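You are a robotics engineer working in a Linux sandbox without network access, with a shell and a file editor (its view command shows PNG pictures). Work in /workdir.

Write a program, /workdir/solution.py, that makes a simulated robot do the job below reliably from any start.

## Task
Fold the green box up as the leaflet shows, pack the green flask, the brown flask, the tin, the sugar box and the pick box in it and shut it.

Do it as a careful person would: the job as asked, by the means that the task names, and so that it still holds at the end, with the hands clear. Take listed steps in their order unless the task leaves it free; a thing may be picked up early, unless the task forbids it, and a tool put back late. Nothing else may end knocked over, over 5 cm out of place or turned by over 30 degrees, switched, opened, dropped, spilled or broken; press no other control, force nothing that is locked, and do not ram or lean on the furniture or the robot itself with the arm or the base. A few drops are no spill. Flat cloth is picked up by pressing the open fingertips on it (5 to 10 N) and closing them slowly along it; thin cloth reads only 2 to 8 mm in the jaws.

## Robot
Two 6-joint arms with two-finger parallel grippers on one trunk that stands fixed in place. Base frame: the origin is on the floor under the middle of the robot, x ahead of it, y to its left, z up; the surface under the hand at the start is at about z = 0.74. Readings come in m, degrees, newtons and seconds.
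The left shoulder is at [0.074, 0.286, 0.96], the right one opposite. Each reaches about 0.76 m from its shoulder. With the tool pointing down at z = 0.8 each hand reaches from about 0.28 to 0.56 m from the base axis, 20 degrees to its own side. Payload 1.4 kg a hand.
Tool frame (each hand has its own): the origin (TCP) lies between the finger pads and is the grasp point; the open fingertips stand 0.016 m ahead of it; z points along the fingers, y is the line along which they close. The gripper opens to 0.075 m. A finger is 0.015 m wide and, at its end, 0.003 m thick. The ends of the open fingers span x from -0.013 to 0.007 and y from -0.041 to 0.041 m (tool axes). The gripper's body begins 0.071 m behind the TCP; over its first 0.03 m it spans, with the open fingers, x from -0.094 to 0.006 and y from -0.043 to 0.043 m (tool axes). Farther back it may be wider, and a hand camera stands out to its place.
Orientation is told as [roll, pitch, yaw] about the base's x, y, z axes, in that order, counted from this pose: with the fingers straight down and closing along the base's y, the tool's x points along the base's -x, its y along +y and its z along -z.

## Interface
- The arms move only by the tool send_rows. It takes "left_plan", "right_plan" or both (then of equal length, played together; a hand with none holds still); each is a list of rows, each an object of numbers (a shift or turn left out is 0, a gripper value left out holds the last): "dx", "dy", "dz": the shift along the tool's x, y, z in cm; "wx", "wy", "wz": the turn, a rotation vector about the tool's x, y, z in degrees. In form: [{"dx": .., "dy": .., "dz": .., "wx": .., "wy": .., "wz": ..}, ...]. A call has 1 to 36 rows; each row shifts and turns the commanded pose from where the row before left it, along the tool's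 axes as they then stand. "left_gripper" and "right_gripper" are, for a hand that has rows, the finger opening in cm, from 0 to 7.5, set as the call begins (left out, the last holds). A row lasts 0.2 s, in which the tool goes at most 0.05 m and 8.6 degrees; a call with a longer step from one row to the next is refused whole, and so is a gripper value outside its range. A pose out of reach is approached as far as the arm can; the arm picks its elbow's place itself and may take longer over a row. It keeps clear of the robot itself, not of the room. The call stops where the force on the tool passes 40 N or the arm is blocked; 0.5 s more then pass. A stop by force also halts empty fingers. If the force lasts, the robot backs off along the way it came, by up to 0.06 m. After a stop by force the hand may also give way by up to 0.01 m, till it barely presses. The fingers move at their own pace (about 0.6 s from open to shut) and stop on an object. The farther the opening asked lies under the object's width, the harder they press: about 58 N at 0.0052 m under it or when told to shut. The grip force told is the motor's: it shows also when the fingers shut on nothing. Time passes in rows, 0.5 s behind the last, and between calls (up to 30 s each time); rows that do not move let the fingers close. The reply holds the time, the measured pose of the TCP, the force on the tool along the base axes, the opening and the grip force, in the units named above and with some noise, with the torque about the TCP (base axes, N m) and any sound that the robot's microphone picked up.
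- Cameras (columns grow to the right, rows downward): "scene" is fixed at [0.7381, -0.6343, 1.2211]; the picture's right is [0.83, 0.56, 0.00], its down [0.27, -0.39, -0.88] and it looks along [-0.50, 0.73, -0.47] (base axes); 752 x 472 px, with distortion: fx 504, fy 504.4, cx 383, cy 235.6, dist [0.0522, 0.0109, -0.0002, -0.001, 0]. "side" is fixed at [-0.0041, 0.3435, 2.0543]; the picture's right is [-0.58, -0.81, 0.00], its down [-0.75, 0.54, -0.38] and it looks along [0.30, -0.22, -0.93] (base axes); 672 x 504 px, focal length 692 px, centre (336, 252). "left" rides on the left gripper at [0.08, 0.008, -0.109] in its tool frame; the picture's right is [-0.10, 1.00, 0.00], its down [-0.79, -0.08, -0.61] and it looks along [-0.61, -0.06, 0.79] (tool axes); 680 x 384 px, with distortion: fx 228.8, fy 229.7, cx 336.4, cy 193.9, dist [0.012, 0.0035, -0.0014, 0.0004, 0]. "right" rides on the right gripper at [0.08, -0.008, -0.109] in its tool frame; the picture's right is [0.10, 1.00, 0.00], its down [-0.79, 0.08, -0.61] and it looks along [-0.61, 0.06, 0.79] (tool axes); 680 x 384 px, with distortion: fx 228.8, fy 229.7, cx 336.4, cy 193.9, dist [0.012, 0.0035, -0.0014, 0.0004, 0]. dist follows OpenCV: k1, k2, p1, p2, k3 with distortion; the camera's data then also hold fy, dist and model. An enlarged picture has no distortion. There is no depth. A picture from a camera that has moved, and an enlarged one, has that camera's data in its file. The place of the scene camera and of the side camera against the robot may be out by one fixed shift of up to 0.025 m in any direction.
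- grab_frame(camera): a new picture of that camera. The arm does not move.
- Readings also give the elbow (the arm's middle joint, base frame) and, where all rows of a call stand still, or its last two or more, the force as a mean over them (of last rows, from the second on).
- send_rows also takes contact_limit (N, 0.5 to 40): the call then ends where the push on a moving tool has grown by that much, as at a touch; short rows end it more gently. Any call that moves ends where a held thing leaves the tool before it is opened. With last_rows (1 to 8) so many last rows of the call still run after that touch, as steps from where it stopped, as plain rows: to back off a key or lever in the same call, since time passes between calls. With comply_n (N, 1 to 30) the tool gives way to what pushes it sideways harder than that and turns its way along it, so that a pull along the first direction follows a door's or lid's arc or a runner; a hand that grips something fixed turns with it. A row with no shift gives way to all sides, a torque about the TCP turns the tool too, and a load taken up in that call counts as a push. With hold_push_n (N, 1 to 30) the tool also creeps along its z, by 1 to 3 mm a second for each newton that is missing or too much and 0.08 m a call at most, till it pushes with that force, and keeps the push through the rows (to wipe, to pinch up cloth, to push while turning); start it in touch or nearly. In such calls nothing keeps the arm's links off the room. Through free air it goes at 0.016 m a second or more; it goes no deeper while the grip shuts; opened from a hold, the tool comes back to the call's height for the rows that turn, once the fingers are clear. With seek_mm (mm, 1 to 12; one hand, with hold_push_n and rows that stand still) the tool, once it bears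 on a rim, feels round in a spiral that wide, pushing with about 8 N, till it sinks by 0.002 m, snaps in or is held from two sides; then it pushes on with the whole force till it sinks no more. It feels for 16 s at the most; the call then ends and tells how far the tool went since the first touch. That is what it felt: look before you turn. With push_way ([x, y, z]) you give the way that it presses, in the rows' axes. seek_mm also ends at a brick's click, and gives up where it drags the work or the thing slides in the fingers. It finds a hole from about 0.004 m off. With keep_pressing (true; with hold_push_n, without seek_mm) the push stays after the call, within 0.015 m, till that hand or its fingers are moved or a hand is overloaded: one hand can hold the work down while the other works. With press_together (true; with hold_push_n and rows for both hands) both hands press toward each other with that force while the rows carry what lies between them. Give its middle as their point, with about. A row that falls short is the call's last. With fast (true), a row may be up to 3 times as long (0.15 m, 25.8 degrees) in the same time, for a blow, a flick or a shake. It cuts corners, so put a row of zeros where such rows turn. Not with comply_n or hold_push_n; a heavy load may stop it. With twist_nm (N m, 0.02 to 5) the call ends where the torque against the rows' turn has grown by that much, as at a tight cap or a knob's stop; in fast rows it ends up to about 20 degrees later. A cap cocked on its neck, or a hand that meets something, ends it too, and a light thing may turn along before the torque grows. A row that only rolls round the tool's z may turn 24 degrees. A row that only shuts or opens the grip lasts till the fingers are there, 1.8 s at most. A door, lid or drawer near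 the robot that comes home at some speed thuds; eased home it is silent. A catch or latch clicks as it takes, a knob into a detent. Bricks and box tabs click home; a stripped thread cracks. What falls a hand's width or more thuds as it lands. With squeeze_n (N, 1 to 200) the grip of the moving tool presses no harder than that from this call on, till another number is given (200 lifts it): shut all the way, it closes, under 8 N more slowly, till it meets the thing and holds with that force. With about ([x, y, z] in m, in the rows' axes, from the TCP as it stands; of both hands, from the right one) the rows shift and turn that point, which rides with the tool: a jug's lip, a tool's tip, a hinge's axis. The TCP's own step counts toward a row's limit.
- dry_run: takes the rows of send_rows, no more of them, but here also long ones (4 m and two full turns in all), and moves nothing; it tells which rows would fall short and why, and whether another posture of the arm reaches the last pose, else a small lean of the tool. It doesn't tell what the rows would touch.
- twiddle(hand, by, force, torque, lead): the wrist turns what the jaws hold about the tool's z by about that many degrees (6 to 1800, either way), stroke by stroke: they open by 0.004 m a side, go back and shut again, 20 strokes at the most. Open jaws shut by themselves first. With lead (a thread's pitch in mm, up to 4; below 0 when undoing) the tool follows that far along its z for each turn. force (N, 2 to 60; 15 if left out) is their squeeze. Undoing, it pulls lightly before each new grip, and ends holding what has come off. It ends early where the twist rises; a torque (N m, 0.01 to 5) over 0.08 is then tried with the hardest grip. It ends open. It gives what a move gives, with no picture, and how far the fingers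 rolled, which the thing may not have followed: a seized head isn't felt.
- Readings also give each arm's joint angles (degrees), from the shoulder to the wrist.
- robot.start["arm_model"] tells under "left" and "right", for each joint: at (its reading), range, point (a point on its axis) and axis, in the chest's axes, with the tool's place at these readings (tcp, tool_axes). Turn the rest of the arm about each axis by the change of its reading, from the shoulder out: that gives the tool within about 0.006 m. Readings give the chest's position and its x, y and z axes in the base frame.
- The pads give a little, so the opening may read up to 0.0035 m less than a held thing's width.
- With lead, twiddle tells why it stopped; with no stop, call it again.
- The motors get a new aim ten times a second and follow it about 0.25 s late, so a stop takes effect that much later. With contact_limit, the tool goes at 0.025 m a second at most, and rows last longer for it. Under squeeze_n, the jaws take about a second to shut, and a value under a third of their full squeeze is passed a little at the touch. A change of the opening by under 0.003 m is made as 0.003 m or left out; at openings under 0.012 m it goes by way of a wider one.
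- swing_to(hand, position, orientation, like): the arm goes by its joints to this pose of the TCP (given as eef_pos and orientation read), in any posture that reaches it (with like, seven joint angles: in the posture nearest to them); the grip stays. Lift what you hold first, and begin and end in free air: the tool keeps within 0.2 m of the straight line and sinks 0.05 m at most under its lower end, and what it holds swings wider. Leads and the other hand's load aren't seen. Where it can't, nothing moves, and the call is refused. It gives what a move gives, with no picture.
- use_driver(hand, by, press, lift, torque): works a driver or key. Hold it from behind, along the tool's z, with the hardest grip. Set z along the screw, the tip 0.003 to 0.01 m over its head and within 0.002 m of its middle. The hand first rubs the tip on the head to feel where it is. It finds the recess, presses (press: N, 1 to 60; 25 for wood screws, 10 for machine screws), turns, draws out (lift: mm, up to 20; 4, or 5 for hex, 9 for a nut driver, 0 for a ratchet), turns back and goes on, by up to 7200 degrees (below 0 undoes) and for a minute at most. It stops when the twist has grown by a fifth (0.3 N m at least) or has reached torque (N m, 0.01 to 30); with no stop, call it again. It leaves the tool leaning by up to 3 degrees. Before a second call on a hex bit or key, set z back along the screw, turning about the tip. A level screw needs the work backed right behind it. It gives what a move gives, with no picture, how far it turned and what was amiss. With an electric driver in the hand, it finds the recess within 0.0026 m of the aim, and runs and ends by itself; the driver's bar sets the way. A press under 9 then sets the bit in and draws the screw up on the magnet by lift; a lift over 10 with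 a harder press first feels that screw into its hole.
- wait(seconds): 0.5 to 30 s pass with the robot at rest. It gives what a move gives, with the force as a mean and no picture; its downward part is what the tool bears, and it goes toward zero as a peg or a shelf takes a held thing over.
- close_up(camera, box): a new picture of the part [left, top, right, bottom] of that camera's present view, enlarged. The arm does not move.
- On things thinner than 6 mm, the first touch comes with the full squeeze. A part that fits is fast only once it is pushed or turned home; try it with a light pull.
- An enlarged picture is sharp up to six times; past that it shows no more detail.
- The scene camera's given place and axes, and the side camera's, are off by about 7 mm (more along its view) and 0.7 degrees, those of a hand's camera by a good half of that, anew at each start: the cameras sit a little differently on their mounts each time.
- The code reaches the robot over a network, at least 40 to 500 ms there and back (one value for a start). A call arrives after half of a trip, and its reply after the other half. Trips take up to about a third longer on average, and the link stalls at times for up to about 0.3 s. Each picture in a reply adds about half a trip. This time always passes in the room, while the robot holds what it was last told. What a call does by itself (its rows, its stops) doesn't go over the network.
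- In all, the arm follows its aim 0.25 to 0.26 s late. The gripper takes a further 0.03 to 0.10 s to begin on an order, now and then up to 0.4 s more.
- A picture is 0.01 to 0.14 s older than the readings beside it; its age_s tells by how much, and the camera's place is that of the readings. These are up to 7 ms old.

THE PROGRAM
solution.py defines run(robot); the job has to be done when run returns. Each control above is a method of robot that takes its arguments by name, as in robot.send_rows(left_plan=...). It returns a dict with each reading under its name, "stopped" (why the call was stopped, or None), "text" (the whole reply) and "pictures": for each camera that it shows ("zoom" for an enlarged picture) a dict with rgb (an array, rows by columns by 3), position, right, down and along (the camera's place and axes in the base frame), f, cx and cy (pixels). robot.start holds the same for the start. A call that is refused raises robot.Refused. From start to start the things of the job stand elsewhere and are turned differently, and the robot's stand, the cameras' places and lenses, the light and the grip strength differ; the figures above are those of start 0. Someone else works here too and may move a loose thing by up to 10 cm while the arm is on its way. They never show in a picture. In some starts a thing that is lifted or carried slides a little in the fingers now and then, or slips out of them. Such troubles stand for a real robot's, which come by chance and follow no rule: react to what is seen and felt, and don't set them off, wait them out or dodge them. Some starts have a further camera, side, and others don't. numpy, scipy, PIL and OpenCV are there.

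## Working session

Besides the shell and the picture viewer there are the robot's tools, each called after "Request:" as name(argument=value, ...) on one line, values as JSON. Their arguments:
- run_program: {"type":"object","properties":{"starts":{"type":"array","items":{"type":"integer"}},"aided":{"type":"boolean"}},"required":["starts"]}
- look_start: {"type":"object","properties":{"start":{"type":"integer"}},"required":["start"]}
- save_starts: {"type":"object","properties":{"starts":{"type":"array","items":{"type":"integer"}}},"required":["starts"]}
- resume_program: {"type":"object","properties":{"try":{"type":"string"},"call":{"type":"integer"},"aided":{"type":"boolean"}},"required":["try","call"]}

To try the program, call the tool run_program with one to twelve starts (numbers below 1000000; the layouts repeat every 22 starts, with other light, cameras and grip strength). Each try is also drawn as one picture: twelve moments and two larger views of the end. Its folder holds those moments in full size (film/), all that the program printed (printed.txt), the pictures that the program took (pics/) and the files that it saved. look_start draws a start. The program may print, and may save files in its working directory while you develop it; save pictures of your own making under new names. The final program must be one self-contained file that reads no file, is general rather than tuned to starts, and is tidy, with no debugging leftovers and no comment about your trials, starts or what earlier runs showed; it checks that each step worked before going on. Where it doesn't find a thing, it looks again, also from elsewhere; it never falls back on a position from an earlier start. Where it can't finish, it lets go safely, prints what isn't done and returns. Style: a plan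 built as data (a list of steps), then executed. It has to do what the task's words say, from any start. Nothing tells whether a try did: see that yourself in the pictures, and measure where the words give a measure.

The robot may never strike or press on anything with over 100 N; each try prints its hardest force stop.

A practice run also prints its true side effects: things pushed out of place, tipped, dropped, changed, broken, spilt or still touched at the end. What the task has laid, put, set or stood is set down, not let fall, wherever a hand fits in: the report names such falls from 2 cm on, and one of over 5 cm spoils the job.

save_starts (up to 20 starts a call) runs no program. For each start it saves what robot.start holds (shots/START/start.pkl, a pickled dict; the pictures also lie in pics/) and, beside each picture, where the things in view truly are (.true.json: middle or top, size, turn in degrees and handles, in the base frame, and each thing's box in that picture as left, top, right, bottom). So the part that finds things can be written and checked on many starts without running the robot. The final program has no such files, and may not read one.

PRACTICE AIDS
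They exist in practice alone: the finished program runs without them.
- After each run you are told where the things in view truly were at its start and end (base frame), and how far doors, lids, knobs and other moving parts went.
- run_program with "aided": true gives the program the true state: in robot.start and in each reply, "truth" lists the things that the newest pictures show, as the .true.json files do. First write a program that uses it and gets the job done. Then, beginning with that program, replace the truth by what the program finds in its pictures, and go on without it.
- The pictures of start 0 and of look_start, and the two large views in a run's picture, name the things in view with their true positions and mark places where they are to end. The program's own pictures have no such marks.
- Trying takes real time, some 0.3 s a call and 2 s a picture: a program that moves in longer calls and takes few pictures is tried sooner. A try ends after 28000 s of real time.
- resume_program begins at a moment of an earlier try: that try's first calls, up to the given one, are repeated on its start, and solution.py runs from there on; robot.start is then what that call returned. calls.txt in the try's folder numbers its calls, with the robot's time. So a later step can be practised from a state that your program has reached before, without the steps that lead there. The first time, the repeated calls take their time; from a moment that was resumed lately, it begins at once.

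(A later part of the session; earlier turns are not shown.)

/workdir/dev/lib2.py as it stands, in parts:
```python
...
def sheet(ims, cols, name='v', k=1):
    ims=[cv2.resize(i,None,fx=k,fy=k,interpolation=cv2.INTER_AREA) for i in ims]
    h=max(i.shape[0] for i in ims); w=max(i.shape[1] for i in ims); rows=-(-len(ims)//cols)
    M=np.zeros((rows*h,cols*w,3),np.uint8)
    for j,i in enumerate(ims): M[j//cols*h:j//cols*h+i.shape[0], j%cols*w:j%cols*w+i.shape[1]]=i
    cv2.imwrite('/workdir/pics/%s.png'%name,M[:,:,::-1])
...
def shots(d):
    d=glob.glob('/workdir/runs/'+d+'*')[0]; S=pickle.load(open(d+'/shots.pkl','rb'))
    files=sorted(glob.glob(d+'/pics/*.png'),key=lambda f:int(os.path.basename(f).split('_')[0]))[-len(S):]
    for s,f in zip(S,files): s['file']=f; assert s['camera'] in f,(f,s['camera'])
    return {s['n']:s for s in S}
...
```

```bash
cd /workdir && for s in 1 3 6 8; do d=$(ls -d runs/080_start$s); echo == $d; awk '/STEP 23/{f=1} f' $d/trace.txt | head -32 | cut -c1-150; done
```

```text
== runs/080_start1
701 run STEP 23 shut the lid
702 approach L -1 81 72 e -1 3 1 F 0 -0 -1 w35/0 box -4 -1 0   
703 approach LOOK n131 s0.91 c0.97 k1 B 419 262 78 box -6 -1 0  
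704 approach L -3 78 71 e -3 -1 0 F 0 0 -0 w35/0 box -6 -1 0   
705 settle L 1 78 70 e 1 -1 -1 F -0 0 1 w35/0 box -6 -1 0   
706 grip_front L 0 80 26 e 0 2 0 F -0 -0 -0 w35/0 box -6 -1 0   
707 grip_front L 0 78 25 e 0 -1 -1 F -0 0 2 w9/40 box -5 0 -1   
708 carry_front L 93 20 24 e -1 -0 -2 F 0 0 -1 w9/39 box 14 4 -77   
709 release_front L 4 79 90 e 4 0 4 F -0 0 -1 w35/0 box -1 -4 1   
710 survey L 4 78 223 e 4 -1 4 F -0 0 -1 w35/0 box -1 -4 1   
711 survey L -71 -31 208 e -1 -1 -2 F 0 0 1 w0/45 box -1 -4 1   
712 survey LOOK n336 s0.94 c0.91 k1 B 418 277 1 box -0 -0 -0  
713 survey L -3 30 209 e -3 -0 -1 F 0 0 -0 w0/45 box -0 -0 -0   
714 survey LOOK n213 s0.91 c0.89 k1 B 417 281 1 box 1 -5 -1  
715 spot SPOT left g67(2 4 z0 y1) b88(3 3 z0 y0) t97(4 0 z-0 y-0) s97(-2 -4 z0 y-0) p98(0 -5 z0 y-1)
716 approach L 1 103 63 e 1 0 -2 F -0 -0 0 w0/45 box 1 -5 -1   
717 approach LOOK n126 s0.82 c0.97 k1 B 419 277 1 box -1 -0 -0  
718 approach L 5 105 63 e 5 2 -2 F -1 -0 0 w0/45 box -1 -0 -0   
719 settle L 2 103 65 e 2 0 -0 F -0 0 0 w0/46 box -1 -0 -0   
720 shut_lid L 3 89 26 e 3 2 1 F -0 -1 -1 w0/46 box -1 -0 -0   
721 shut_lid R -30 -232 123 e -0 -2 -1 F 0 1 -1 w0/43 box -1 -0 -0   
722 shut_lid R -22 -6 129 e 8 6 20 F -0 1 -2 w0/43 box -2 2 -0 lid=46 back=91  
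723 shut_lid L -0 108 66 e -0 -0 0 F -0 -0 -1 w0/45 box -2 2 -0 lid=74  
724 shut_lid LOOK n114 s0.83 c0.88 k2 lid:79~2.5/74 B 425 278 1 box -8 1 -0  
725 shut_lid L 5 73 62 e 5 -0 3 F -1 -4 0 w0/46 box -8 -10 -2 lid=76 flap=78  
726 shut_lid R -29 2 68 e 1 -4 -5 F -0 0 -5 w0/43 box -8 -13 -3 lid=83 flap=56  
727 shut_lid L 2 113 121 e 2 0 1 F -0 -0 -1 w0/45 box -8 -13 -3 flap=49  
728 shut_lid R -26 4 55 e 4 -5 -2 F 0 1 -14 w0/42 box -8 -13 -3 lid=88 flap=-1  
729 shut_lid R -26 4 55 e 4 -4 -2 F -0 1 -14 w0/42 box -8 -13 -3   
730 shut_lid R -26 9 126 e 4 1 9 F -0 -0 -1 w0/42 box -8 -13 -3 lid=65 flap=19 FW=88  
731 park R -102 -578 209 e -1 -2 1 F 0 0 -0 w0/43 box -7 -13 -3 lid=54  
732 shut_lid R -104 -578 208 e -2 -2 -1 F 0 0 1 w0/43 box -7 -13 -3   
== runs/080_start3
573 run STEP 23 shut the lid
574 approach L 0 82 72 e 0 4 1 F -0 -0 -1 w35/0 box -1 2 -1   
575 approach LOOK n128 s0.91 c0.97 k1 B 429 264 79 box -4 -3 -0  
576 approach L 0 79 72 e 0 1 1 F -0 0 -0 w35/0 box -4 -3 -0   
577 grip_front L 0 83 27 e 0 5 1 F -0 -0 0 w35/0 box -4 -3 -0   
578 grip_front L 1 78 26 e 1 0 0 F -0 1 2 w9/34 box -5 1 -1   
579 carry_front L 91 17 26 e -2 1 -0 F 0 0 -2 w9/33 box 14 3 -78   
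580 release_front L 2 80 90 e 2 1 4 F -0 -0 -1 w35/0 box -3 -2 0   
581 survey L 4 79 224 e 4 1 4 F 0 0 -2 w35/0 box -3 -2 0   
582 survey L -71 -31 209 e -1 -1 -1 F -0 0 1 w0/41 box -3 -2 0   
583 survey LOOK n312 s0.88 c0.92 k1 B 430 279 1 box -2 -1 -0  
584 survey L -3 28 211 e -3 -2 1 F 0 0 -1 w0/42 box -2 -1 -0   
585 survey LOOK n211 s0.93 c0.90 k1 B 428 280 1 box 1 -2 -1  
586 spot SPOT left g71(-5 -3 z0 y-2) b85(-5 -2 z0 y-1) t98(3 2 z-0 y0) s78(1 -2 z0 y-2) p99(2 -3 z0 y-1)
587 approach L -3 103 63 e -3 -0 -2 F 0 -0 0 w0/41 box 1 -2 -1   
588 approach LOOK n138 s0.85 c0.97 k1 B 429 275 1 box -1 3 -0  
589 approach L -1 102 63 e -1 -1 -2 F 0 1 1 w0/41 box -1 3 -0   
590 settle L 0 104 63 e 0 1 -2 F -0 -0 -0 w0/41 box -1 3 -0   
591 shut_lid L 1 87 27 e 1 -0 2 F 0 0 1 w0/40 box -1 3 -0   
592 shut_lid R -30 -236 117 e -0 -0 -3 F -0 -1 2 w0/37 box -1 3 -0   
593 shut_lid R -23 -5 127 e 7 7 17 F -0 -0 -2 w0/37 box -1 3 -0 back=91 lid=43  
594 shut_lid L 0 107 66 e 0 -1 0 F -0 0 0 w0/40 box -1 3 -0 lid=69  
595 shut_lid LOOK n106 s0.82 c0.93 k2 lid:73~2.0/69 B 430 275 0 box -1 3 -0  
596 shut_lid L 1 77 59 e 1 4 0 F 0 -5 1 w0/42 box -1 2 -1 flap=90  
597 shut_lid R -28 0 80 e 2 -6 6 F 1 3 -7 w0/38 box -1 2 -1   
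598 shut_lid L -0 113 120 e -0 0 -0 F -0 -0 0 w0/41 box -0 2 -1 lid=84 flap=53  
599 shut_lid R -30 0 51 e 0 -8 -7 F 0 2 -15 w0/37 box -0 4 -1 lid=87 flap=25  
600 shut_lid R -30 0 50 e 0 -8 -8 F -0 1 -15 w0/37 box -0 4 -1 flap=16  
601 shut_lid R -28 6 114 e 2 -3 -3 F -0 0 0 w0/37 box 2 7 -2 NBE=91 back=83 lid=62 flap=36  
602 park R -103 -574 211 e 2 0 3 F -0 0 -2 w0/37 box 2 7 -2 lid=59 FW=88  
603 shut_lid R -103 -574 211 e 1 -0 3 F 0 0 -2 w0/37 box 2 7 -2   
604 survey L -73 -32 212 e -3 -2 2 F -0 0 0 w0/41 box 2 6 -2 NBE=89 back=49 lid=51 flap=39 FW=86  
== runs/080_start6
567 run STEP 23 shut the lid
568 approach L -0 79 72 e -0 1 1 F 0 -1 -2 w35/0 box -3 0 -1   
569 approach LOOK n127 s0.88 c0.96 k1 B 428 266 79 box -5 -4 -1  
570 approach L -1 76 70 e -1 -2 -1 F 0 -0 -0 w35/0 box -5 -4 -1   
571 settle L 1 78 72 e 1 -1 1 F -0 -0 -1 w35/0 box -5 -4 -1   
572 grip_front L 1 77 27 e 1 -1 1 F -0 -1 -3 w35/0 box -5 -4 -1   
573 grip_front L 1 75 26 e 1 -3 0 F -0 0 -1 w9/38 box -5 -3 -1   
574 carry_front L 88 15 26 e -2 -2 -0 F 1 -0 -3 w9/39 box 10 0 -78   
575 release_front L 6 77 88 e 6 -1 2 F 0 0 -2 w35/0 box 0 -5 1   
576 survey L 8 77 224 e 8 -1 4 F -0 0 -2 w35/0 box 0 -5 1   
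577 survey L -69 -30 210 e 1 -0 -0 F 0 -0 -1 w0/46 box 0 -5 1 back=41  
578 survey LOOK n325 s0.91 c0.91 k1 B 430 276 1 box -0 -0 0  
579 survey L 1 30 212 e 1 -0 2 F 1 0 -2 w0/46 box -0 -0 0   
580 survey LOOK n198 s0.92 c0.88 k1 B 428 280 2 box 1 -4 -1  
581 spot SPOT left g71(-5 -2 z0 y0) b84(-5 -2 z0 y-1) t98(4 1 z-0 y0) s86(0 -2 z0 y-3) p98(2 -3 z0 y-1)
582 approach L 2 103 65 e 2 -0 0 F 0 0 -0 w0/46 box 1 -4 -1   
583 approach LOOK n129 s0.85 c0.96 k1 B 431 274 1 box -2 2 0  
584 approach L 6 105 65 e 6 2 0 F -0 -0 -1 w0/46 box -2 2 0   
585 settle L 6 105 67 e 6 2 2 F -0 -0 -1 w0/46 box -2 2 0   
586 settle L -2 101 63 e -2 -2 -2 F 0 1 1 w0/46 box -2 2 0   
587 shut_lid L 2 88 26 e 2 1 1 F 0 -0 -1 w0/46 box -2 2 0   
588 shut_lid R -32 -231 123 e -2 1 0 F -0 -1 1 w0/41 box -2 2 0   
589 shut_lid R -24 -3 131 e 6 9 22 F -1 -1 -1 w0/40 box -3 4 -1 back=91 lid=45  
590 shut_lid L 4 108 67 e 4 0 1 F -0 -0 -1 w0/46 box -3 4 -1 lid=70  
591 shut_lid LOOK n111 s0.90 c0.89 k2 lid:76~2.5/70 B 438 275 1 box -9 3 -1  
592 shut_lid L 3 63 59 e 3 -10 0 F -0 -2 -0 w0/46 box -8 3 -1 flap=113  
593 shut_lid R -31 3 72 e -1 -3 -2 F -0 -1 -5 w0/41 box -6 2 -2 lid=80  
594 shut_lid L 6 113 121 e 6 0 1 F -0 0 -0 w0/46 box -6 2 -2 lid=93 flap=87  
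595 shut_lid R -35 1 49 e -5 -8 -8 F 0 1 -14 w0/41 box -6 2 -2   
596 shut_lid R -34 1 49 e -4 -8 -8 F 0 0 -14 w0/41 box -6 2 -2   
597 shut_lid R -27 10 124 e 3 1 7 F -1 -1 0 w0/41 box -6 2 -2 back=88  
598 park R -115 -573 211 e -1 0 2 F -0 -0 -1 w0/40 box -6 2 -2 far=90  
== runs/080_start8
588 run STEP 23 shut the lid
589 approach L -2 81 73 e -2 3 2 F 1 -1 -3 w35/0 box -3 0 0   
590 approach LOOK n130 s0.90 c0.97 k1 B 422 266 79 box -4 -4 0  
591 approach L -1 79 72 e -1 1 1 F 0 -0 -1 w35/0 box -4 -4 0   
592 grip_front L -1 81 27 e -1 3 1 F 0 -0 -1 w35/0 box -4 -4 0   
593 grip_front L -0 77 27 e -0 -1 1 F 0 0 0 w9/34 box -4 -2 0   
594 carry_front L 89 18 26 e -2 1 0 F 0 -0 -2 w9/34 box 10 -1 -77   
595 release_front L 3 78 90 e 3 -0 4 F -0 0 -1 w35/0 box 1 -5 1   
596 survey L 2 79 221 e 2 0 3 F -0 -0 -1 w35/0 box 1 -5 1   
597 survey L -70 -32 213 e 0 -2 3 F -0 0 -2 w0/40 box 1 -5 1   
598 survey LOOK n317 s0.88 c0.93 k1 B 426 276 1 box -1 -0 0  
599 survey L -3 30 211 e -3 0 1 F 0 0 -0 w0/41 box -1 -0 0   
600 survey LOOK n210 s0.95 c0.91 k1 B 426 279 1 box -1 -3 -0  
601 spot SPOT left g65(-5 -1 z0 y0) b82(-6 -1 z0 y-0) t90(2 -1 z-0 y0) s93(-1 -1 z0 y-1) p98(0 -2 z0 y-0)
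602 approach L -2 102 64 e -2 -1 -1 F 0 0 1 w0/41 box -1 -3 -0   
603 approach LOOK n133 s0.84 c0.98 k1 B 427 272 1 box -2 3 -0  
604 approach L -1 103 64 e -1 0 -1 F -0 0 1 w0/41 box -2 3 -0   
605 shut_lid L -0 88 26 e -0 1 1 F 0 -0 0 w0/41 box -2 3 -0   
606 shut_lid R -32 -231 121 e -2 1 -2 F -2 -3 3 w0/41 box -2 3 -0   
607 shut_lid R -23 -4 131 e 7 8 22 F 0 1 -2 w0/41 box -2 3 -0 back=91 lid=44  
608 shut_lid L 0 106 69 e 0 -2 3 F -0 1 1 w0/41 box -2 2 -0 lid=69  
609 shut_lid LOOK n112 s0.84 c0.93 k2 lid:73~2.0/69 B 430 273 2 box -5 1 -1  
610 shut_lid L -1 60 58 e -1 -13 -1 F -0 -1 3 w0/41 box -5 1 -1 flap=115 inner=85  
611 shut_lid R -29 5 83 e 1 -1 10 F 1 2 -7 w0/40 box -3 4 -2   
612 shut_lid L -0 112 122 e -0 -1 2 F 0 0 1 w0/41 box -3 3 -2 lid=92 flap=88  
613 shut_lid R -37 0 49 e -7 -8 -9 F 1 2 -15 w0/41 box -3 3 -2   
614 shut_lid R -37 0 49 e -7 -8 -9 F 1 2 -15 w0/41 box -3 3 -2   
615 shut_lid R -26 11 131 e 4 3 14 F 1 3 -2 w0/41 box -3 3 -2 back=88  
616 park R -117 -568 211 e 0 2 3 F 0 -0 -2 w0/41 box -3 3 -2   
617 shut_lid R -118 -569 212 e -1 1 3 F 0 -0 -2 w0/41 box -3 3 -2   
618 survey L -71 -33 213 e -1 -3 3 F -0 1 -1 w0/41 box -3 3 -2   
619 survey LOOK n258 s0.95 c0.87 k2 back:88~0.8/88 lid:92~1.1/92 B 428 277 -0 box -1 -1 0  
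```

```bash
cd /workdir && awk '/STEP 2 /{f=1} /STEP 4 /{exit} f' runs/080_start9/trace.txt | cut -c1-150; for d in runs/078_* runs/080_*; do echo == $d; awk '/STEP 1 /{f=1} /STEP 3 /{exit} f && / sweep /' $d/trace.txt | cut -c1-120 | grep -E "far=1|near=1" | awk '{printf "%s ", $1; for(i=1;i<=NF;i++){ if($i=="F") printf "F%s,%s ", $(i+1), $(i+3); if($i ~ /^(far|near)=/) printf "%s ", $i}; printf "| "} END {print ""}'; grep -E "LOOK.*(far|near):" $d/trace.txt | head -8 | grep -oE "(far|near):[^ ]*" | tr '\n' ' '; echo; done
```

```text
81 run STEP 2 fold the near side up
82 brace R 0 -191 11 e 0 -1 -2 F -0 -0 1 w0/45 box -1 1 -0   
83 brace R -3 -194 -4 e -3 -4 -5 F 0 0 -20 w0/45 box -1 1 -0   
84 approach L -124 -11 104 e 13 9 82 F 1 1 6 w62/0 box -1 1 -0   
85 approach L -140 -20 21 e -4 -0 -1 F 1 -0 -2 w62/0 box -1 1 -0   
86 approach LOOK n65 s0.93 c0.99 k1 B 401 340 -1 box -1 4 -0  
87 approach L -135 -18 21 e 2 2 -1 F 0 -1 -1 w62/0 box -1 4 -0   
88 settle L -137 -20 21 e -0 -0 -0 F -0 0 1 w62/0 box -1 4 -0   
89 pinch L -165 -18 2 e -6 2 3 F 5 -2 -13 w63/2 box -1 4 -0   
90 pinch L -122 -17 3 e -6 3 3 F 9 -3 -30 w62/0 box -1 4 -0   
91 pinch L -117 -17 3 e -1 3 3 F 8 -2 -26 w52/12 box 0 4 -0   
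92 pinch L -98 -17 4 e -1 3 2 F 8 -2 -25 w52/11 box 0 4 -0 near=8  
93 pinch L -97 -16 -1 e 1 4 -2 F 7 -1 -19 w49/10 box 0 4 -0 near=46  
94 pinch L -132 -19 41 e -3 1 -1 F 1 -0 -0 w75/0 box 0 4 -0 near=20  
95 survey L -127 -18 81 e 2 2 -1 F -0 -0 -0 w75/0 box 0 4 -0   
96 survey L -1 31 210 e -1 1 -0 F 0 -0 2 w0/42 box 0 4 -0   
97 survey LOOK n119 s0.85 c0.98 k2 near:20~5.4/20 B 403 342 -1 box -1 2 -0  
98 approach L -118 -14 104 e 11 6 84 F 1 1 4 w75/0 box -1 2 -0   
99 approach L -133 -21 19 e -4 -1 -1 F 0 0 -1 w75/0 box -1 2 -0   
100 approach LOOK n52 s0.91 c0.99 k1 B 402 339 -1 box 0 5 -0  
101 approach L -127 -17 19 e 2 3 -1 F -0 -1 -2 w75/0 box 0 5 -0   
102 settle L -127 -21 20 e 2 -1 0 F -0 0 1 w75/0 box 0 5 -0   
103 sweep L -100 -16 42 e 0 4 1 F 3 -1 -4 w75/2 box 7 6 -2 near=88  
104 sweep L -91 -17 28 e -14 3 -1 F 4 -1 -6 w75/1 box 7 6 -2 near=106  
105 sweep L -95 -17 20 e -21 3 -6 F 4 -1 -6 w75/1 box 7 6 -2 near=101  
106 sweep L -66 -6 12 e 8 14 -13 F 2 -1 1 w75/1 box 45 1 -9 near=85  
107 sweep L -66 -7 13 e 8 13 -13 F 2 -1 1 w75/1 box 45 1 -9 lid=2  
108 sweep L -81 -13 81 e 4 7 0 F -0 -2 -1 w75/0 box 45 1 -9 lid=0 near=55  
109 survey L -1 35 211 e -1 5 1 F 0 -1 0 w0/40 box 45 1 -9   
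110 survey LOOK n103 s0.72 c0.98 k10 near:53~2.2/55 B 447 337 -10 box -1 2 0  
111 approach L -111 -13 100 e -0 7 55 F 1 -1 2 w75/0 box -1 2 0   
112 approach L -114 -16 44 e -3 4 -0 F 1 -1 -2 w75/0 box -1 2 0   
113 approach LOOK n63 s0.93 c0.98 k1 B 446 338 -10 box 0 1 -0  
114 approach L -112 -16 43 e -1 4 -1 F 0 -1 -0 w75/0 box 0 1 -0   
115 settle L -112 -19 42 e -2 1 -2 F 0 -0 1 w75/0 box 0 1 -0   
116 settle L -112 -21 43 e -1 -1 -1 F -0 0 -0 w75/0 box 0 1 -0   
117 sweep L -100 -17 40 e 1 3 -1 F 3 -1 -4 w75/1 box 0 1 -0 near=99  
118 sweep L -78 -16 30 e -1 4 1 F 2 -1 -6 w75/0 box 0 1 -0 near=136  
119 sweep L -75 -16 27 e -7 4 10 F 3 -2 -16 w75/1 box 0 1 -0 NBE=-10 near=141 NFE=-10  
120 sweep L -74 -16 24 e -5 4 8 F 3 -2 -15 w75/1 box 0 1 -0 NBE=-20 near=145 NFE=-20  
121 sweep L -73 -16 23 e -4 4 6 F 3 -1 -14 w75/0 box 0 1 -0 NBE=-28 near=148 NFE=-28  
122 sweep L -72 -16 22 e -3 4 5 F 3 -1 -13 w75/1 box 0 1 -0 NBE=-37 near=150 NFE=-36  
123 sweep L -71 -16 19 e -2 4 3 F 2 -1 -12 w75/1 box 0 1 -0 NBE=-53 near=154 NFE=-52  
124 sweep L -69 -16 16 e -0 4 -1 F 2 -1 -10 w75/0 box 0 1 -0 NBE=-74 near=160 NFE=-73  
125 sweep L -70 -16 16 e -1 4 -1 F - w75/0 box 0 1 -0 NBE=-77 NFE=-76  stopped in row 8 (left hand): the arm was blocked (hand on something outside); 
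126 back_off L -27 -13 65 e 6 3 -1 F -1 -0 1 w75/0 box 3 0 -1 NBE=-40 near=96  
127 park L -166 107 197 e 0 2 -2 F -0 -1 2 w75/0 box 3 0 -1 NFE=-40  
128 anchor L -167 107 204 e 0 3 5 F -0 -1 -3 w75/0 box 3 0 -1   
129 back_off R -9 -191 48 e -4 -2 -3 F 1 0 -0 w20/0 box 3 -1 -1   
130 park R -6 -649 213 e -1 0 5 F 0 0 -4 w20/0 box 3 -1 -1   
131 anchor R -10 -649 210 e -5 -0 1 F 1 0 -1 w20/0 box 3 -1 -1   
132 survey L -1 29 210 e -1 -1 -0 F 0 0 -0 w0/45 box 3 -1 -1   
133 survey LOOK n96 s0.64 c0.95 k10 near:95~1.5/95 B 450 337 -11 box -0 -1 -1  
133 mark CK 3
133 run STEP 3 lift the edge of the inner wall
134 approach L -2 -2 20 e -2 -2 -2 F 0 0 2 w75/0 box -0 -1 -1   
135 approach LOOK n49 s0.96 c0.99 k1 B 451 339 -11 box -1 -2 -1  
136 approach L 1 -1 20 e 1 -1 -1 F -0 0 1 w75/0 box -1 -2 -1   
137 drag L 1 -1 3 e 1 -1 2 F 1 0 -20 w75/0 box -1 -2 -1   
138 drag L -37 2 34 e 5 -1 3 F -1 0 -1 w75/0 box -21 3 2   
139 survey L 1 -1 85 e 5 -2 3 F -1 0 -2 w75/0 box 16 -3 -7   
140 survey L -71 -31 212 e -1 -1 2 F -0 0 -0 w0/45 box 16 -3 -7   
141 survey LOOK n271 s0.79 c0.97 k5 B 431 347 -8 box -1 -1 -0  
142 approach L 1 -2 20 e 1 -2 -1 F -0 0 -0 w75/0 box -1 -1 -0   
143 approach LOOK n48 s0.96 c0.99 k1 B 432 349 -8 box -1 -3 -0  
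144 approach L 1 -3 20 e 1 -3 -2 F -0 0 0 w75/0 box -1 -3 -0   
145 settle L 0 -1 20 e 0 -1 -1 F -0 0 1 w75/0 box -1 -3 -0   
146 drag L 2 -0 3 e 2 -0 2 F 0 0 -21 w75/0 box -1 -3 -0   
147 drag L -17 -2 35 e 4 0 3 F -1 0 -1 w75/0 box -8 -4 1   
148 survey L 3 1 84 e 5 1 3 F -1 -0 -2 w75/0 box 10 -4 -7   
149 survey L -71 -29 212 e -1 1 2 F -0 -0 -1 w0/44 box 10 -4 -7   
150 survey LOOK n276 s0.80 c0.97 k1 B 424 348 -7 box 0 -2 -0  
151 brace R -25 -259 12 e -5 1 -1 F 1 -1 2 w0/45 box 0 -2 -0   
152 brace R -28 -262 -3 e -8 -2 -4 F 1 -0 -19 w0/45 box 0 -2 -0   
153 approach L -27 168 21 e -2 0 -1 F 0 -0 1 w66/0 box 0 -2 -0   
154 approach LOOK n105 s0.77 c0.97 k1 B 427 348 -7 box -3 -2 -1  
155 approach L -25 168 22 e -0 1 -0 F 0 -0 -0 w66/0 box -3 -2 -1   
156 pinch L -21 191 1 e 4 -0 3 F -1 -4 -5 w66/1 box -3 -2 -1   
157 pinch L -21 145 2 e 4 -1 2 F -1 -6 -21 w66/1 box -3 -2 -1   
158 pinch L -21 144 2 e 4 -2 2 F -1 -6 -20 w62/8 box -3 -2 -1   
159 pinch L -21 124 3 e 4 -2 2 F -1 -7 -22 w62/8 box -3 -2 -1 top=4 inner=4  
160 pinch L -20 127 -1 e 5 1 -2 F 0 -9 -18 w52/13 box -3 -2 -1 top=26 inner=21  
161 pinch L -23 165 42 e 2 6 0 F -0 -1 -0 w75/0 box -3 -2 -1 top=8 inner=5  
162 survey L -24 161 87 e 1 2 5 F -0 -0 -2 w75/0 box -3 -2 -1   
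163 survey L -70 -31 213 e 0 -1 3 F -0 0 -1 w0/43 box -3 -2 -1   
164 survey LOOK n244 s0.76 c0.97 k2 top:12~3.3/8 B 425 345 -7 box -1 1 -0  
164 mark CK 4
== runs/078_start10
64 F-3,-2 far=135 | 65 F-3,-6 far=137 | 66 F-2,-7 far=139 | 67 F-3,-6 far=142 | 68 F-3,-7 far=145 | 95 F2,-2 near=135 | 96 F3,-10 near=139 | 97 F2,-8 near=142 | 98 F2,-7 near=144 | 
far:22~4.6/20 far:84~1.2/85 near:16~4.9/21 near:85~1.5/85 far:85~0.9/85 near:84~0.8/85 near:84~0.8/84 far:86~0.8/86 
== runs/078_start4
62 F-3,-2 far=129 | 63 F-3,-4 far=136 | 64 F-3,-5 far=138 | 65 F-3,-4 far=140 | 66 F-3,-5 far=142 | 67 F-3,-5 far=140 | 94 F3,-5 near=135 | 95 F2,-11 near=140 | 96 F2,-9 near=142 | 97 F2,-8 near=145 | 
far:19~4.7/20 far:84~1.2/83 near:17~5.0/20 near:85~1.5/86 far:83~0.9/83 near:86~0.8/86 near:84~0.8/84 far:84~0.8/84 
== runs/078_start5
65 F-3,-2 far=129 | 66 F-3,-6 far=136 | 67 F-3,-6 far=139 | 69 F-3,-5 far=143 | 70 F-3,-6 far=141 | 95 F3,-3 near=136 | 96 F3,-9 near=139 | 97 F3,-8 near=142 | 
far:18~4.7/20 far:84~1.3/84 near:20~5.2/21 near:85~1.5/84 far:84~0.9/84 near:84~0.8/84 near:85~0.8/84 far:84~0.8/84 
== runs/078_start7
73 F-3,-3 far=120 | 74 F-3,-6 far=136 | 75 F-2,-7 far=138 | 76 F-3,-5 far=141 | 78 F-2,-7 far=144 | 112 F3,-6 near=132 | 113 F2,-10 near=139 | 114 F2,-9 near=142 | 115 F2,-7 near=144 | 
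far:23~4.5/21 far:86~1.2/86 near:14~4.9/14 near:85~1.6/85 far:86~0.9/87 near:84~0.8/85 near:84~0.8/84 far:87~0.8/87 
== runs/080_start1
64 F-4,-2 far=120 | 65 F-3,-6 far=136 | 67 F-3,-6 far=141 | 69 F-3,-5 far=143 | 70 F-3,-6 far=141 | 107 F3,-4 near=135 | 108 F3,-10 near=139 | 109 F2,-9 near=143 | 
far:19~4.6/21 far:84~1.1/84 near:19~5.0/21 near:84~1.1/85 far:84~0.8/85 near:84~0.7/85 near:83~0.8/83 far:85~0.8/85 
== runs/080_start2
62 F-4,-3 far=120 | 63 F-3,-6 far=136 | 64 F-3,-5 far=138 | 65 F-3,-5 far=140 | 67 F-3,-7 far=143 | 68 F-3,-5 far=145 | 69 F-3,-7 far=143 | 91 F2,-5 near=136 | 92 F2,-10 near=140 | 93 F2,-9 near=143 | 94 F2,-8 near=145 | 
far:19~4.7/21 far:86~1.1/86 near:18~5.1/20 near:85~1.3/86 far:86~0.8/86 near:84~0.8/84 near:84~0.8/85 far:86~0.8/87 
== runs/080_start3
65 F-3,-5 far=117 | 66 F-3,-8 far=136 | 67 F-3,-7 far=139 | 68 F-3,-6 far=142 | 70 F-3,-7 far=144 | 104 F3,-7 near=136 | 105 F2,-11 near=140 | 106 F2,-10 near=143 | 
far:19~4.7/20 far:87~1.2/87 near:22~5.2/20 near:85~1.3/85 far:87~0.8/87 near:84~0.8/84 near:84~0.8/84 far:87~0.7/87 
== runs/080_start6
62 F-3,-3 far=129 | 63 F-2,-8 far=137 | 64 F-2,-7 far=140 | 67 F-2,-8 far=144 | 68 F-2,-7 far=146 | 102 F3,-6 near=130 | 103 F3,-10 near=138 | 104 F2,-9 near=141 | 105 F2,-9 near=143 | 
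far:21~4.6/21 far:86~1.2/86 near:18~5.1/21 near:85~1.2/84 far:86~0.8/87 near:84~0.8/84 near:84~0.8/84 far:87~0.7/87 
== runs/080_start8
64 F-3,-4 far=119 | 65 F-3,-7 far=137 | 66 F-3,-5 far=139 | 67 F-3,-5 far=142 | 69 F-3,-4 far=145 | 103 F3,-3 near=134 | 104 F3,-8 near=138 | 105 F3,-8 near=142 | 106 F2,-7 near=144 | 108 F2,-6 near=147 | 
far:19~4.7/20 far:87~1.1/87 near:19~5.2/20 near:87~1.4/87 far:87~0.8/87 near:87~0.8/87 near:88~0.8/87 far:87~0.8/87 
== runs/080_start9
71 F-4,-3 far=113 | 72 F-3,-5 far=135 | 73 F-3,-5 far=137 | 74 F-3,-4 far=140 | 76 F-3,-6 far=142 | 77 F-3,-6 far=145 | 78 F-3,-6 far=143 | 104 F4,-6 near=106 | 105 F4,-6 near=101 | 118 F2,-6 near=136 | 119 F3,-16 near=141 | 120 F3,-15 near=145 | 121 F3,-14 near=148 | 122 F3,-13 near=150 | 123 F2,-12 near=154 | 124 F2,-10 near=160 | 
far:19~4.8/21 far:85~1.1/85 near:20~5.4/20 near:53~2.2/55 near:95~1.5/95 far:86~0.9/86 near:91~0.8/92 near:91~0.8/91 
```

```bash
cd /workdir && grep -h SPOT runs/080_start2/trace.txt | cut -c1-170 | tail -32; head -c 1500 runs/080_start2/calls.txt; cat dev/t8.py dev/t10.py
```

```text
455 spot SPOT left b94(-3 -3 z0 y1)
470 spot SPOT left b61(-1 -3 z0 y0)
472 spot SPOT left b90(-2 -2 z0 y-0)
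488 spot SPOT left g73(-0 2 z0 y1) b78(-2 -1 z0 y1)
490 spot SPOT right t89(-7 -4 z-0 y-0) s68(1 9 z-0 y0)
502 spot SPOT left t93(-6 -4 z-0 y-0)
517 spot SPOT left g75(-5 3 z0 y-0) b77(2 -3 z0 y1) s51(114 -453 z5 y-89)
520 spot SPOT left b70(3 -2 z0 y3) s72(-462 -61 z5 y-5)
530 spot SPOT left g56(-28 -2 z0 y179) b36(-3 -2 z0 y1) t97(-6 1 z-0 y-0)
534 spot SPOT left g50(-29 -3 z0 y179) b58(-5 -3 z0 y-1) t97(-6 1 z-0 y-0)
536 spot SPOT left g49(0 2 z0 y-2) b57(-3 -5 z0 y-1) t96(-6 -4 z-0 y-0)
550 spot SPOT left g71(-4 3 z0 y-1) b81(1 -3 z0 y1) s53(-198 423 z5 y-78)
553 spot SPOT left b71(1 -1 z0 y1) s72(-443 -137 z5 y5)
563 spot SPOT left g56(-28 -2 z0 y-179) t98(-6 -0 z-0 y-0)
577 spot SPOT left g73(-1 3 z0 y-0) b77(-1 -2 z0 y0) s51(-191 425 z5 y-78)
580 spot SPOT left b72(1 -0 z0 y3) s72(-254 -391 z5 y44)
590 spot SPOT left g55(-29 -2 z0 y-180) t97(-6 1 z-0 y-0)
603 spot SPOT left g74(-0 3 z0 y-1) b77(-2 -3 z0 y0) s58(-194 423 z5 y-78)
606 spot SPOT left b70(2 -1 z0 y3) s72(-257 -391 z5 y44)
616 spot SPOT left g57(-28 -2 z0 y-179) t98(-6 0 z-0 y-0)
629 spot SPOT left g73(-2 3 z0 y-1) b76(-0 -2 z0 y1) s59(-194 423 z5 y-78)
632 spot SPOT left b70(1 -2 z0 y1) s72(-446 -128 z5 y4)
642 spot SPOT left g55(-28 -2 z0 y-179) t98(-6 -0 z-0 y-0)
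657 spot SPOT left g72(-2 2 z0 y-0) b76(-0 -2 z0 y1) s64(-192 423 z5 y-78)
660 spot SPOT left b71(-1 -0 z0 y2) s72(-255 -389 z5 y44)
670 spot SPOT left g56(-28 -2 z0 y-179) t97(-6 0 z-0 y-0)
674 spot SPOT left t97(-6 0 z-0 y-0)
688 spot SPOT left g72(-2 3 z0 y-1) b75(-1 -2 z0 y1) s60(-195 422 z5 y-78)
691 spot SPOT left b70(3 -1 z0 y2) s72(-255 -390 z5 y44)
701 spot SPOT left g56(-28 -2 z0 y-179) t97(-6 -0 z-0 y-0)
715 spot SPOT left g73(-0 3 z0 y-1) b77(-2 -1 z0 y0) s50(106 -450 z5 y-89)
718 spot SPOT left b69(2 0 z0 y2) s72(-253 -390 z5 y44)
1 0.1 s grab_frame
2 3.8 s send_rows
3 4.0 s grab_frame
4 7.1 s send_rows
5 7.2 s grab_frame
6 10.1 s send_rows
7 10.3 s grab_frame
8 13.0 s send_rows
9 13.1 s grab_frame
10 16.4 s send_rows
11 19.7 s send_rows
12 19.9 s grab_frame
13 20.8 s send_rows
14 23.1 s send_rows
15 27.3 s send_rows
16 30.0 s send_rows
17 30.1 s grab_frame
18 31.8 s send_rows
19 31.9 s grab_frame
20 34.8 s send_rows
21 35.0 s grab_frame
22 38.5 s send_rows
23 38.6 s grab_frame
24 42.3 s send_rows
25 42.5 s grab_frame
26 50.6 s send_rows
27 50.8 s grab_frame
28 55.6 s send_rows
29 55.8 s grab_frame
30 59.5 s send_rows
31 59.7 s grab_frame
32 64.7 s send_rows
33 69.0 s send_rows
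34 69.1 s grab_frame
35 72.7 s send_rows
36 72.8 s grab_frame
37 80.5 s send_rows
38 80.7 s grab_frame
39 85.2 s send_rows
40 85.3 s grab_frame
41 90.5 s send_rows
42 93.4 s send_rows
43 93.5 s grab_frame
44 101.6 s send_rows
45 103.5 s send_rows
46 108.2 s send_rows
47 108.4 s grab_frame
48 109.4 s send_rows
49 111.7 s send_rows
50 112.9 s send_rows
51 119.2 s send_rows
52 121.5 s send_rows
53 126.5 s send_rows
54 130.2 s send_rows
55 136.1 s send_rows
56 136.3 s grab_frame
57 143.2 s send_rows
58 143.4 s grab_frame
59 144.3 s send_rows
60 145.5 s send_rows
61 149.5 s send_rows
62 150.8 s send_rows
63 152.9 s send_rows
64 155.2 s send_rows
65 157.5 s send_rows
66 160.3 s send_rows
67 163.2 s send_rows
68 166.3 s send_rows
69 174.9 s wait
70 177.1 s send_rows
71 183.4 s send_rows
72 183.5 s grab_frame
73 191.6 s send_rows
74 194from lib2 import *
def cases(runs):
    for r in runs:
        for d in sorted(glob.glob('/workdir/runs/'+r+'*')):
            for n,s in shots(os.path.basename(d)).items():
                if 'good' in s and s['camera']!='scene' and s['good'] in s['tG']:
                    t=s['tG'][s['good']]; Y=s['off']@planar(*t['centre'],t['yaw']); Y[2,3]=t['centre'][2]-GOODS[s['good']].height/2
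                    yield d[-11:],n,s,Y
if __name__=='__main__':
    ims=[]
    for d,n,s,Y in sorted(cases(sys.argv[1:]),key=lambda c:c[2]['good']):
        si=sight_of(s); x,y=project(si.picture,si.C,Y[:3,3]+.01*UP); d0=np.linalg.norm(si.C[:3,3]-Y[:3,3]); h=.07*229/d0
        M=np.array([[64/h,0,64-x*64/h],[0,64/h,64-y*64/h]]); ims.append(cv2.warpAffine(si.picture['rgb'],M,(128,128)))
    sheet(ims,9)
from t9 import *
import t8, lib2
lib2.SURE=0
def one(c):
    tag,si,n,Y,B=c; keep=dict(GOODS); GOODS.clear(); GOODS[n]=keep[n]
    try: return two(*c)
    finally: GOODS.update(keep)
def two(tag,si,n,Y,B):
    t=time.time(); F=find_goods(si,Y[:2,3]+[.03,-.02],.12,B); t=time.time()-t; X,score=F[n]; D=inv(Y)@X; g=GOODS[n]; turn=360 if g.flask else 1 if n=='tin' else 180
    e=np.r_[(X-Y)[:3,3]*1000,(yaw_of(D)+turn/2)%turn-turn/2]
    xy=project(si.picture,si.C,apply(X,g.hull*[1.15,1.25,1])); cv2.fillConvexPoly(si.open,cv2.convexHull(np.round(xy).astype(np.int32)),0)
    Z,false=find_goods(si,Y[:2,3],.25,B).get(n,(X,0))
    return tag,n,score,false,e,t,Z[:2,3]
if __name__=='__main__':
    from multiprocessing import Pool
    R=Pool(2).map(one,list(allcases()))
    for n in GOODS:
        r=[x for x in R if x[1]==n]; E=np.array([x[4] for x in r])
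        print('%-12s'%n,'true',np.sort([x[2] for x in r])[[0,1,2,len(r)//2]].round(2),'false',np.sort([x[3] for x in r])[[len(r)//2,-3,-2,-1]].round(2),'rms',np.sqrt((E**2).mean(0)).round(1),'t %.2f'%np.mean([x[5] for x in r]))
    for x in R:
        if x[2]<.45 or x[3]>.3 or np.abs(x[4]).max()>10: print(x[0],x[1],'%.2f %.2f'%x[2:4],x[4].round(),x[6].round(2))
```

```bash
cd /workdir && export OMP_NUM_THREADS=1 && cat > /tmp/a.py <<'E'
exec(open('/workdir/dev/lib2.py').read())
S=shots('080_start2'); 
ims=[cv2.imread(S[n]['file'])[:,:,::-1][40:340,150:550] for n in (517,520,428)]
S=shots('080_start1'); print([ (n,s['camera']) for n,s in S.items() if 'near' in s])
sheet(ims,2,k=1.6)
E
python /tmp/a.py; grep -h -E "SPOT|STEP (18|19|2)" runs/080_start1/trace.txt | cut -c1-170 | tail -48
```

```text
[(496, 'right'), (498, 'right'), (509, 'left'), (525, 'left'), (527, 'right'), (541, 'left'), (557, 'left'), (559, 'right'), (571, 'left'), (588, 'left'), (590, 'right'), (602, 'left'), (618, 'left'), (621, 'left'), (634, 'left'), (636, 'right'), (638, 'right'), (642, 'right'), (644, 'right'), (647, 'right'), (649, 'right'), (651, 'right'), (653, 'right'), (656, 'left'), (658, 'left'), (659, 'scene'), (661, 'right'), (663, 'right'), (664, 'scene'), (675, 'right'), (687, 'left'), (701, 'left'), (715, 'left')]
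73 run STEP 2 fold the near side up
483 run STEP 18 pack the green flask
496 spot SPOT right g64(-3 -1 z0 y-0) t72(-2 -0 z-0 y-0) s89(-4 2 z0 y-0) p57(-2 4 z0 y-1)
498 spot SPOT right g52(0 -3 z0 y1) b69(-26 2 z0 y-179) p48(12 -12 z0 y-8)
509 spot SPOT left g79(-4 -5 z0 y-0)
525 spot SPOT left g80(-4 -1 z0 y1)
525 run STEP 19 pack the brown flask
527 spot SPOT right b62(-21 6 z0 y180)
541 spot SPOT left b91(-5 -4 z0 y-0)
557 spot SPOT left g74(-4 -2 z0 y1) b68(-5 -2 z0 y-0)
557 run STEP 20 pack the tin
559 spot SPOT right t88(-7 -1 z-0 y-0) s65(-7 4 z0 y6) p65(4 10 z0 y1)
571 spot SPOT left t90(-6 -4 z-0 y-0)
588 spot SPOT left g73(0 -3 z0 y-0) b69(-1 -2 z0 y-0) t51(-2 -1 z-0 y-0)
588 run STEP 21 pack the sugar box
590 spot SPOT right s91(-7 1 z0 y-1) p71(-11 3 z0 y0)
602 spot SPOT left s92(-7 -4 z0 y0)
618 spot SPOT left t71(-10 -5 z-0 y-0) s94(-8 1 z0 y-0)
621 spot SPOT left s95(-5 -3 z0 y-1)
634 spot SPOT left g75(-4 -3 z0 y1) b76(-4 -2 z0 y-0) t60(-6 0 z-0 y-0) s83(5 2 z0 y-1)
634 run STEP 22 pack the pick box
636 spot SPOT right s50(368 142 z-5 y86) p40(11 0 z0 y1)
638 spot SPOT right s64(378 129 z-5 y84)
642 spot SPOT right p43(-0 5 z0 y-1)
644 spot SPOT right s64(371 143 z-5 y86)
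647 spot SPOT right
649 spot SPOT right
651 spot SPOT right
653 spot SPOT right b39(300 -191 z3 y-98)
656 spot SPOT left g50(-4 -3 z0 y-0) b51(-3 -2 z0 y2) t93(-5 -3 z-0 y-0) s51(9 5 z0 y1)
658 spot SPOT left g64(-1 -4 z0 y-1) b83(-1 -2 z0 y-1) s95(3 3 z0 y-2)
659 spot SPOT scene p85(-33 -15 z0 y0)
661 spot SPOT right p74(-4 1 z0 y1)
663 spot SPOT right s57(367 151 z-5 y87)
664 spot SPOT scene
675 spot SPOT right s53(367 145 z-5 y86) p36(12 2 z0 y5)
687 spot SPOT left p97(-7 -3 z0 y1)
701 spot SPOT left g74(-3 -4 z0 y1) b72(-4 -4 z0 y-1) t45(-6 -1 z-0 y-0) s95(5 3 z0 y0) p84(5 2 z0 y-1)
701 run STEP 23 shut the lid
715 spot SPOT left g67(2 4 z0 y1) b88(3 3 z0 y0) t97(4 0 z-0 y-0) s97(-2 -4 z0 y-0) p98(0 -5 z0 y-1)
```

View /workdir/pics/v.png

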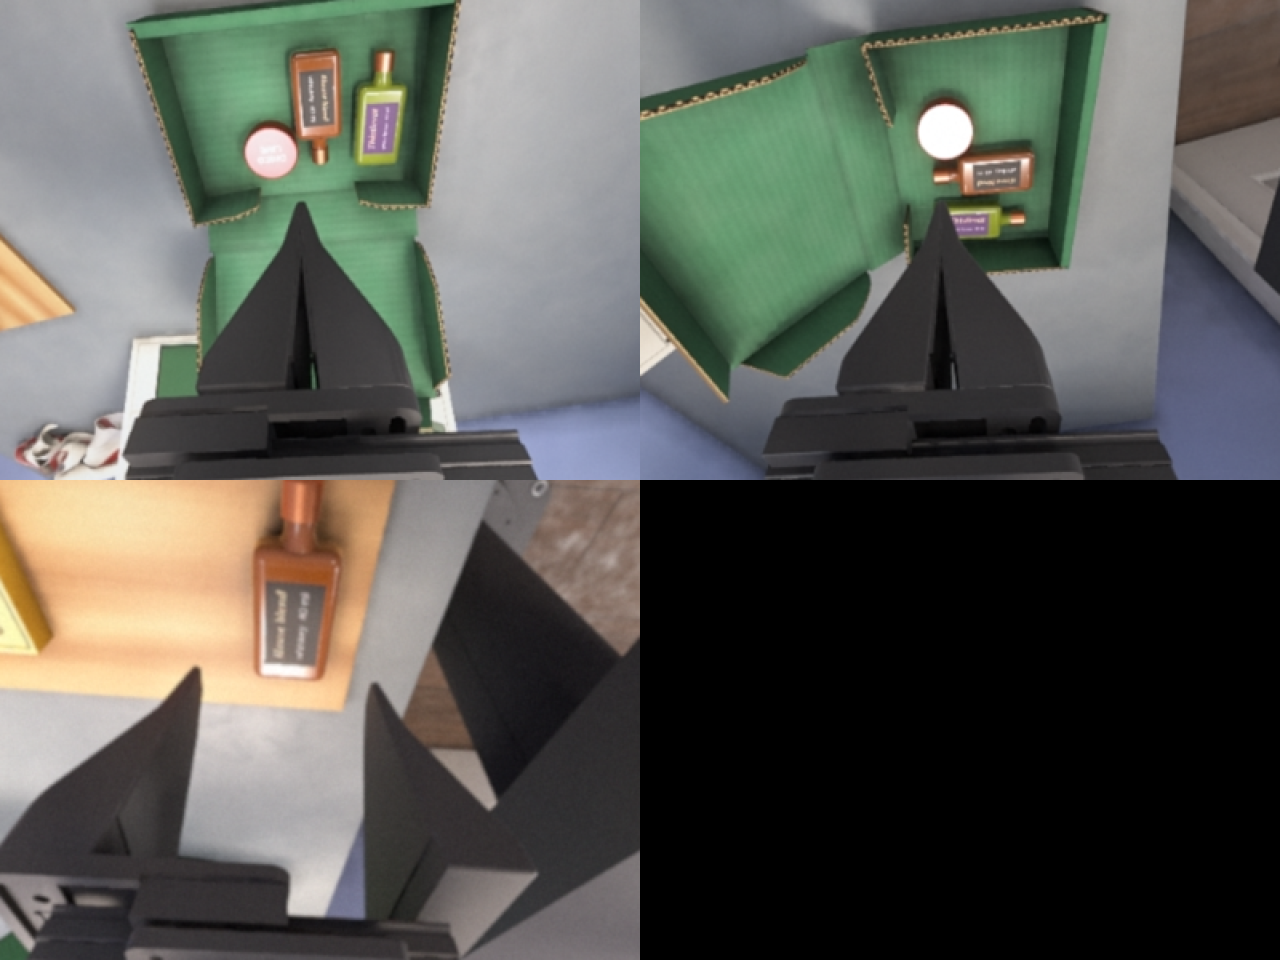

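```bash
cd /workdir && export OMP_NUM_THREADS=1 && cat > /tmp/a.py <<'E'
exec(open('/workdir/dev/lib2.py').read())
S=shots('080_start1'); 
ims=[cv2.imread(S[n]['file'])[:,:,::-1][0:300,120:560] for n in (496,498,527,636,638,642,675,661)]
S=shots('080_start2'); 
ims+=[cv2.imread(S[n]['file'])[:,:,::-1][0:300,120:560] for n in (530,)]
sheet(ims,3,k=1.1)
E
python /tmp/a.py; cat dev/t9.py; ls shots | tr '\n' ' '
```

```text
from t8 import *
from t6 import balanced, saved
def allcases():
    for d,n,s,Y in cases(['078','065']+sys.argv[1:]): yield d+':%d'%n,sight_of(s),s['good'],Y,s['B']
    for k,cam,S,p,T in saved(('right',)):
        si=Sight(p,camera_pose(p),[apply(read_pose(S,h),q) for h in HANDS for q in hand_hulls(.075)])
        for n,g in GOODS.items():
            t=T.get(n)
            if not t or 'box' not in t: continue
            X=planar(*t['centre'][:2],.748,t['yaw']); sq=np.array([(x*g.length/2,y*g.width/2,z*g.height) for x in(-1,1) for y in(-1,1) for z in(0,1)])
            xy=project(p,si.C,apply(X,sq)); d=np.reshape(t['box'],(2,2)).mean(0)-(xy.min(0)+xy.max(0))/2
            if (sample(si.open,(xy+d)[None])<1).any(): continue
            r=si.C[:3,:3]@rays(p,project(p,si.C,X[:3,3]+.01*UP)+d)[0]; X[:2,3]=(si.C[:3,3]+r*(.758-si.C[2,3])/r[2])[:2]
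            yield 's%d'%k,si,n,X,planar(.4,.5,.74)
if __name__=='__main__':
    out={}
    for tag,si,n,Y,B in allcases():
        X,score=find_good(si,n,Y[:2,3],.009,B); g=GOODS[n]
        if abs((yaw_of(inv(X)@Y)+90)%180-90)>12 and n!='tin' or g.flask and abs(yaw_of(inv(X)@Y))>90: X=Y
        b,f=balanced(si.picture['rgb']); hsv=cv2.cvtColor(b.astype(np.float32),cv2.COLOR_RGB2HSV); hsv[...,0]=(hsv[...,0]+30)%360-30
        parts={n:[(x,y,g.height) for x in np.linspace(-.35,.35,6)*g.length for y in np.linspace(-.3,.3,4)*g.width]}
        if n=='pick box' and Y[2,3]>.746: parts['tan']=[(x,y*(g.width/2+.014),0) for x in(-.02,-.01,0,.01,.02) for y in(-1,1)]
        if g.flask: parts={n:[(x,y*.0165,.015) for x in np.linspace(-.04,.012,8) for y in(-1,1)]+[(x,y,.018) for x in(-.042,.014) for y in(-.008,0,.008)], n+' label':[(x,y,.02) for x in np.linspace(-.028,.002,5) for y in(-.007,0,.007)], 'cap':[(x,y,.014) for x in(.036,.04,.043) for y in (-.004,0,.004)]}
        for c,P in parts.items():
            xy=np.round(project(si.picture,si.C,apply(X,P))).astype(int).clip(0,(679,383)); v=hsv[xy[:,1],xy[:,0]]; out.setdefault(c,[]).append(v)
    for c,v in out.items():
        m=np.array([np.median(x,0) for x in v]); a=np.vstack(v)
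        print('%-18s'%c,len(v),*[np.round(np.percentile(m[:,i],(0,10,50,90,100))*k).astype(int) for i,k in enumerate((1,100,100))],'px hue',np.percentile(a[:,0],(10,25,75,90)).round())
0 1 10 11 12 13 14 15 16 17 18 19 2 3 4 5 6 7 8 9 
```

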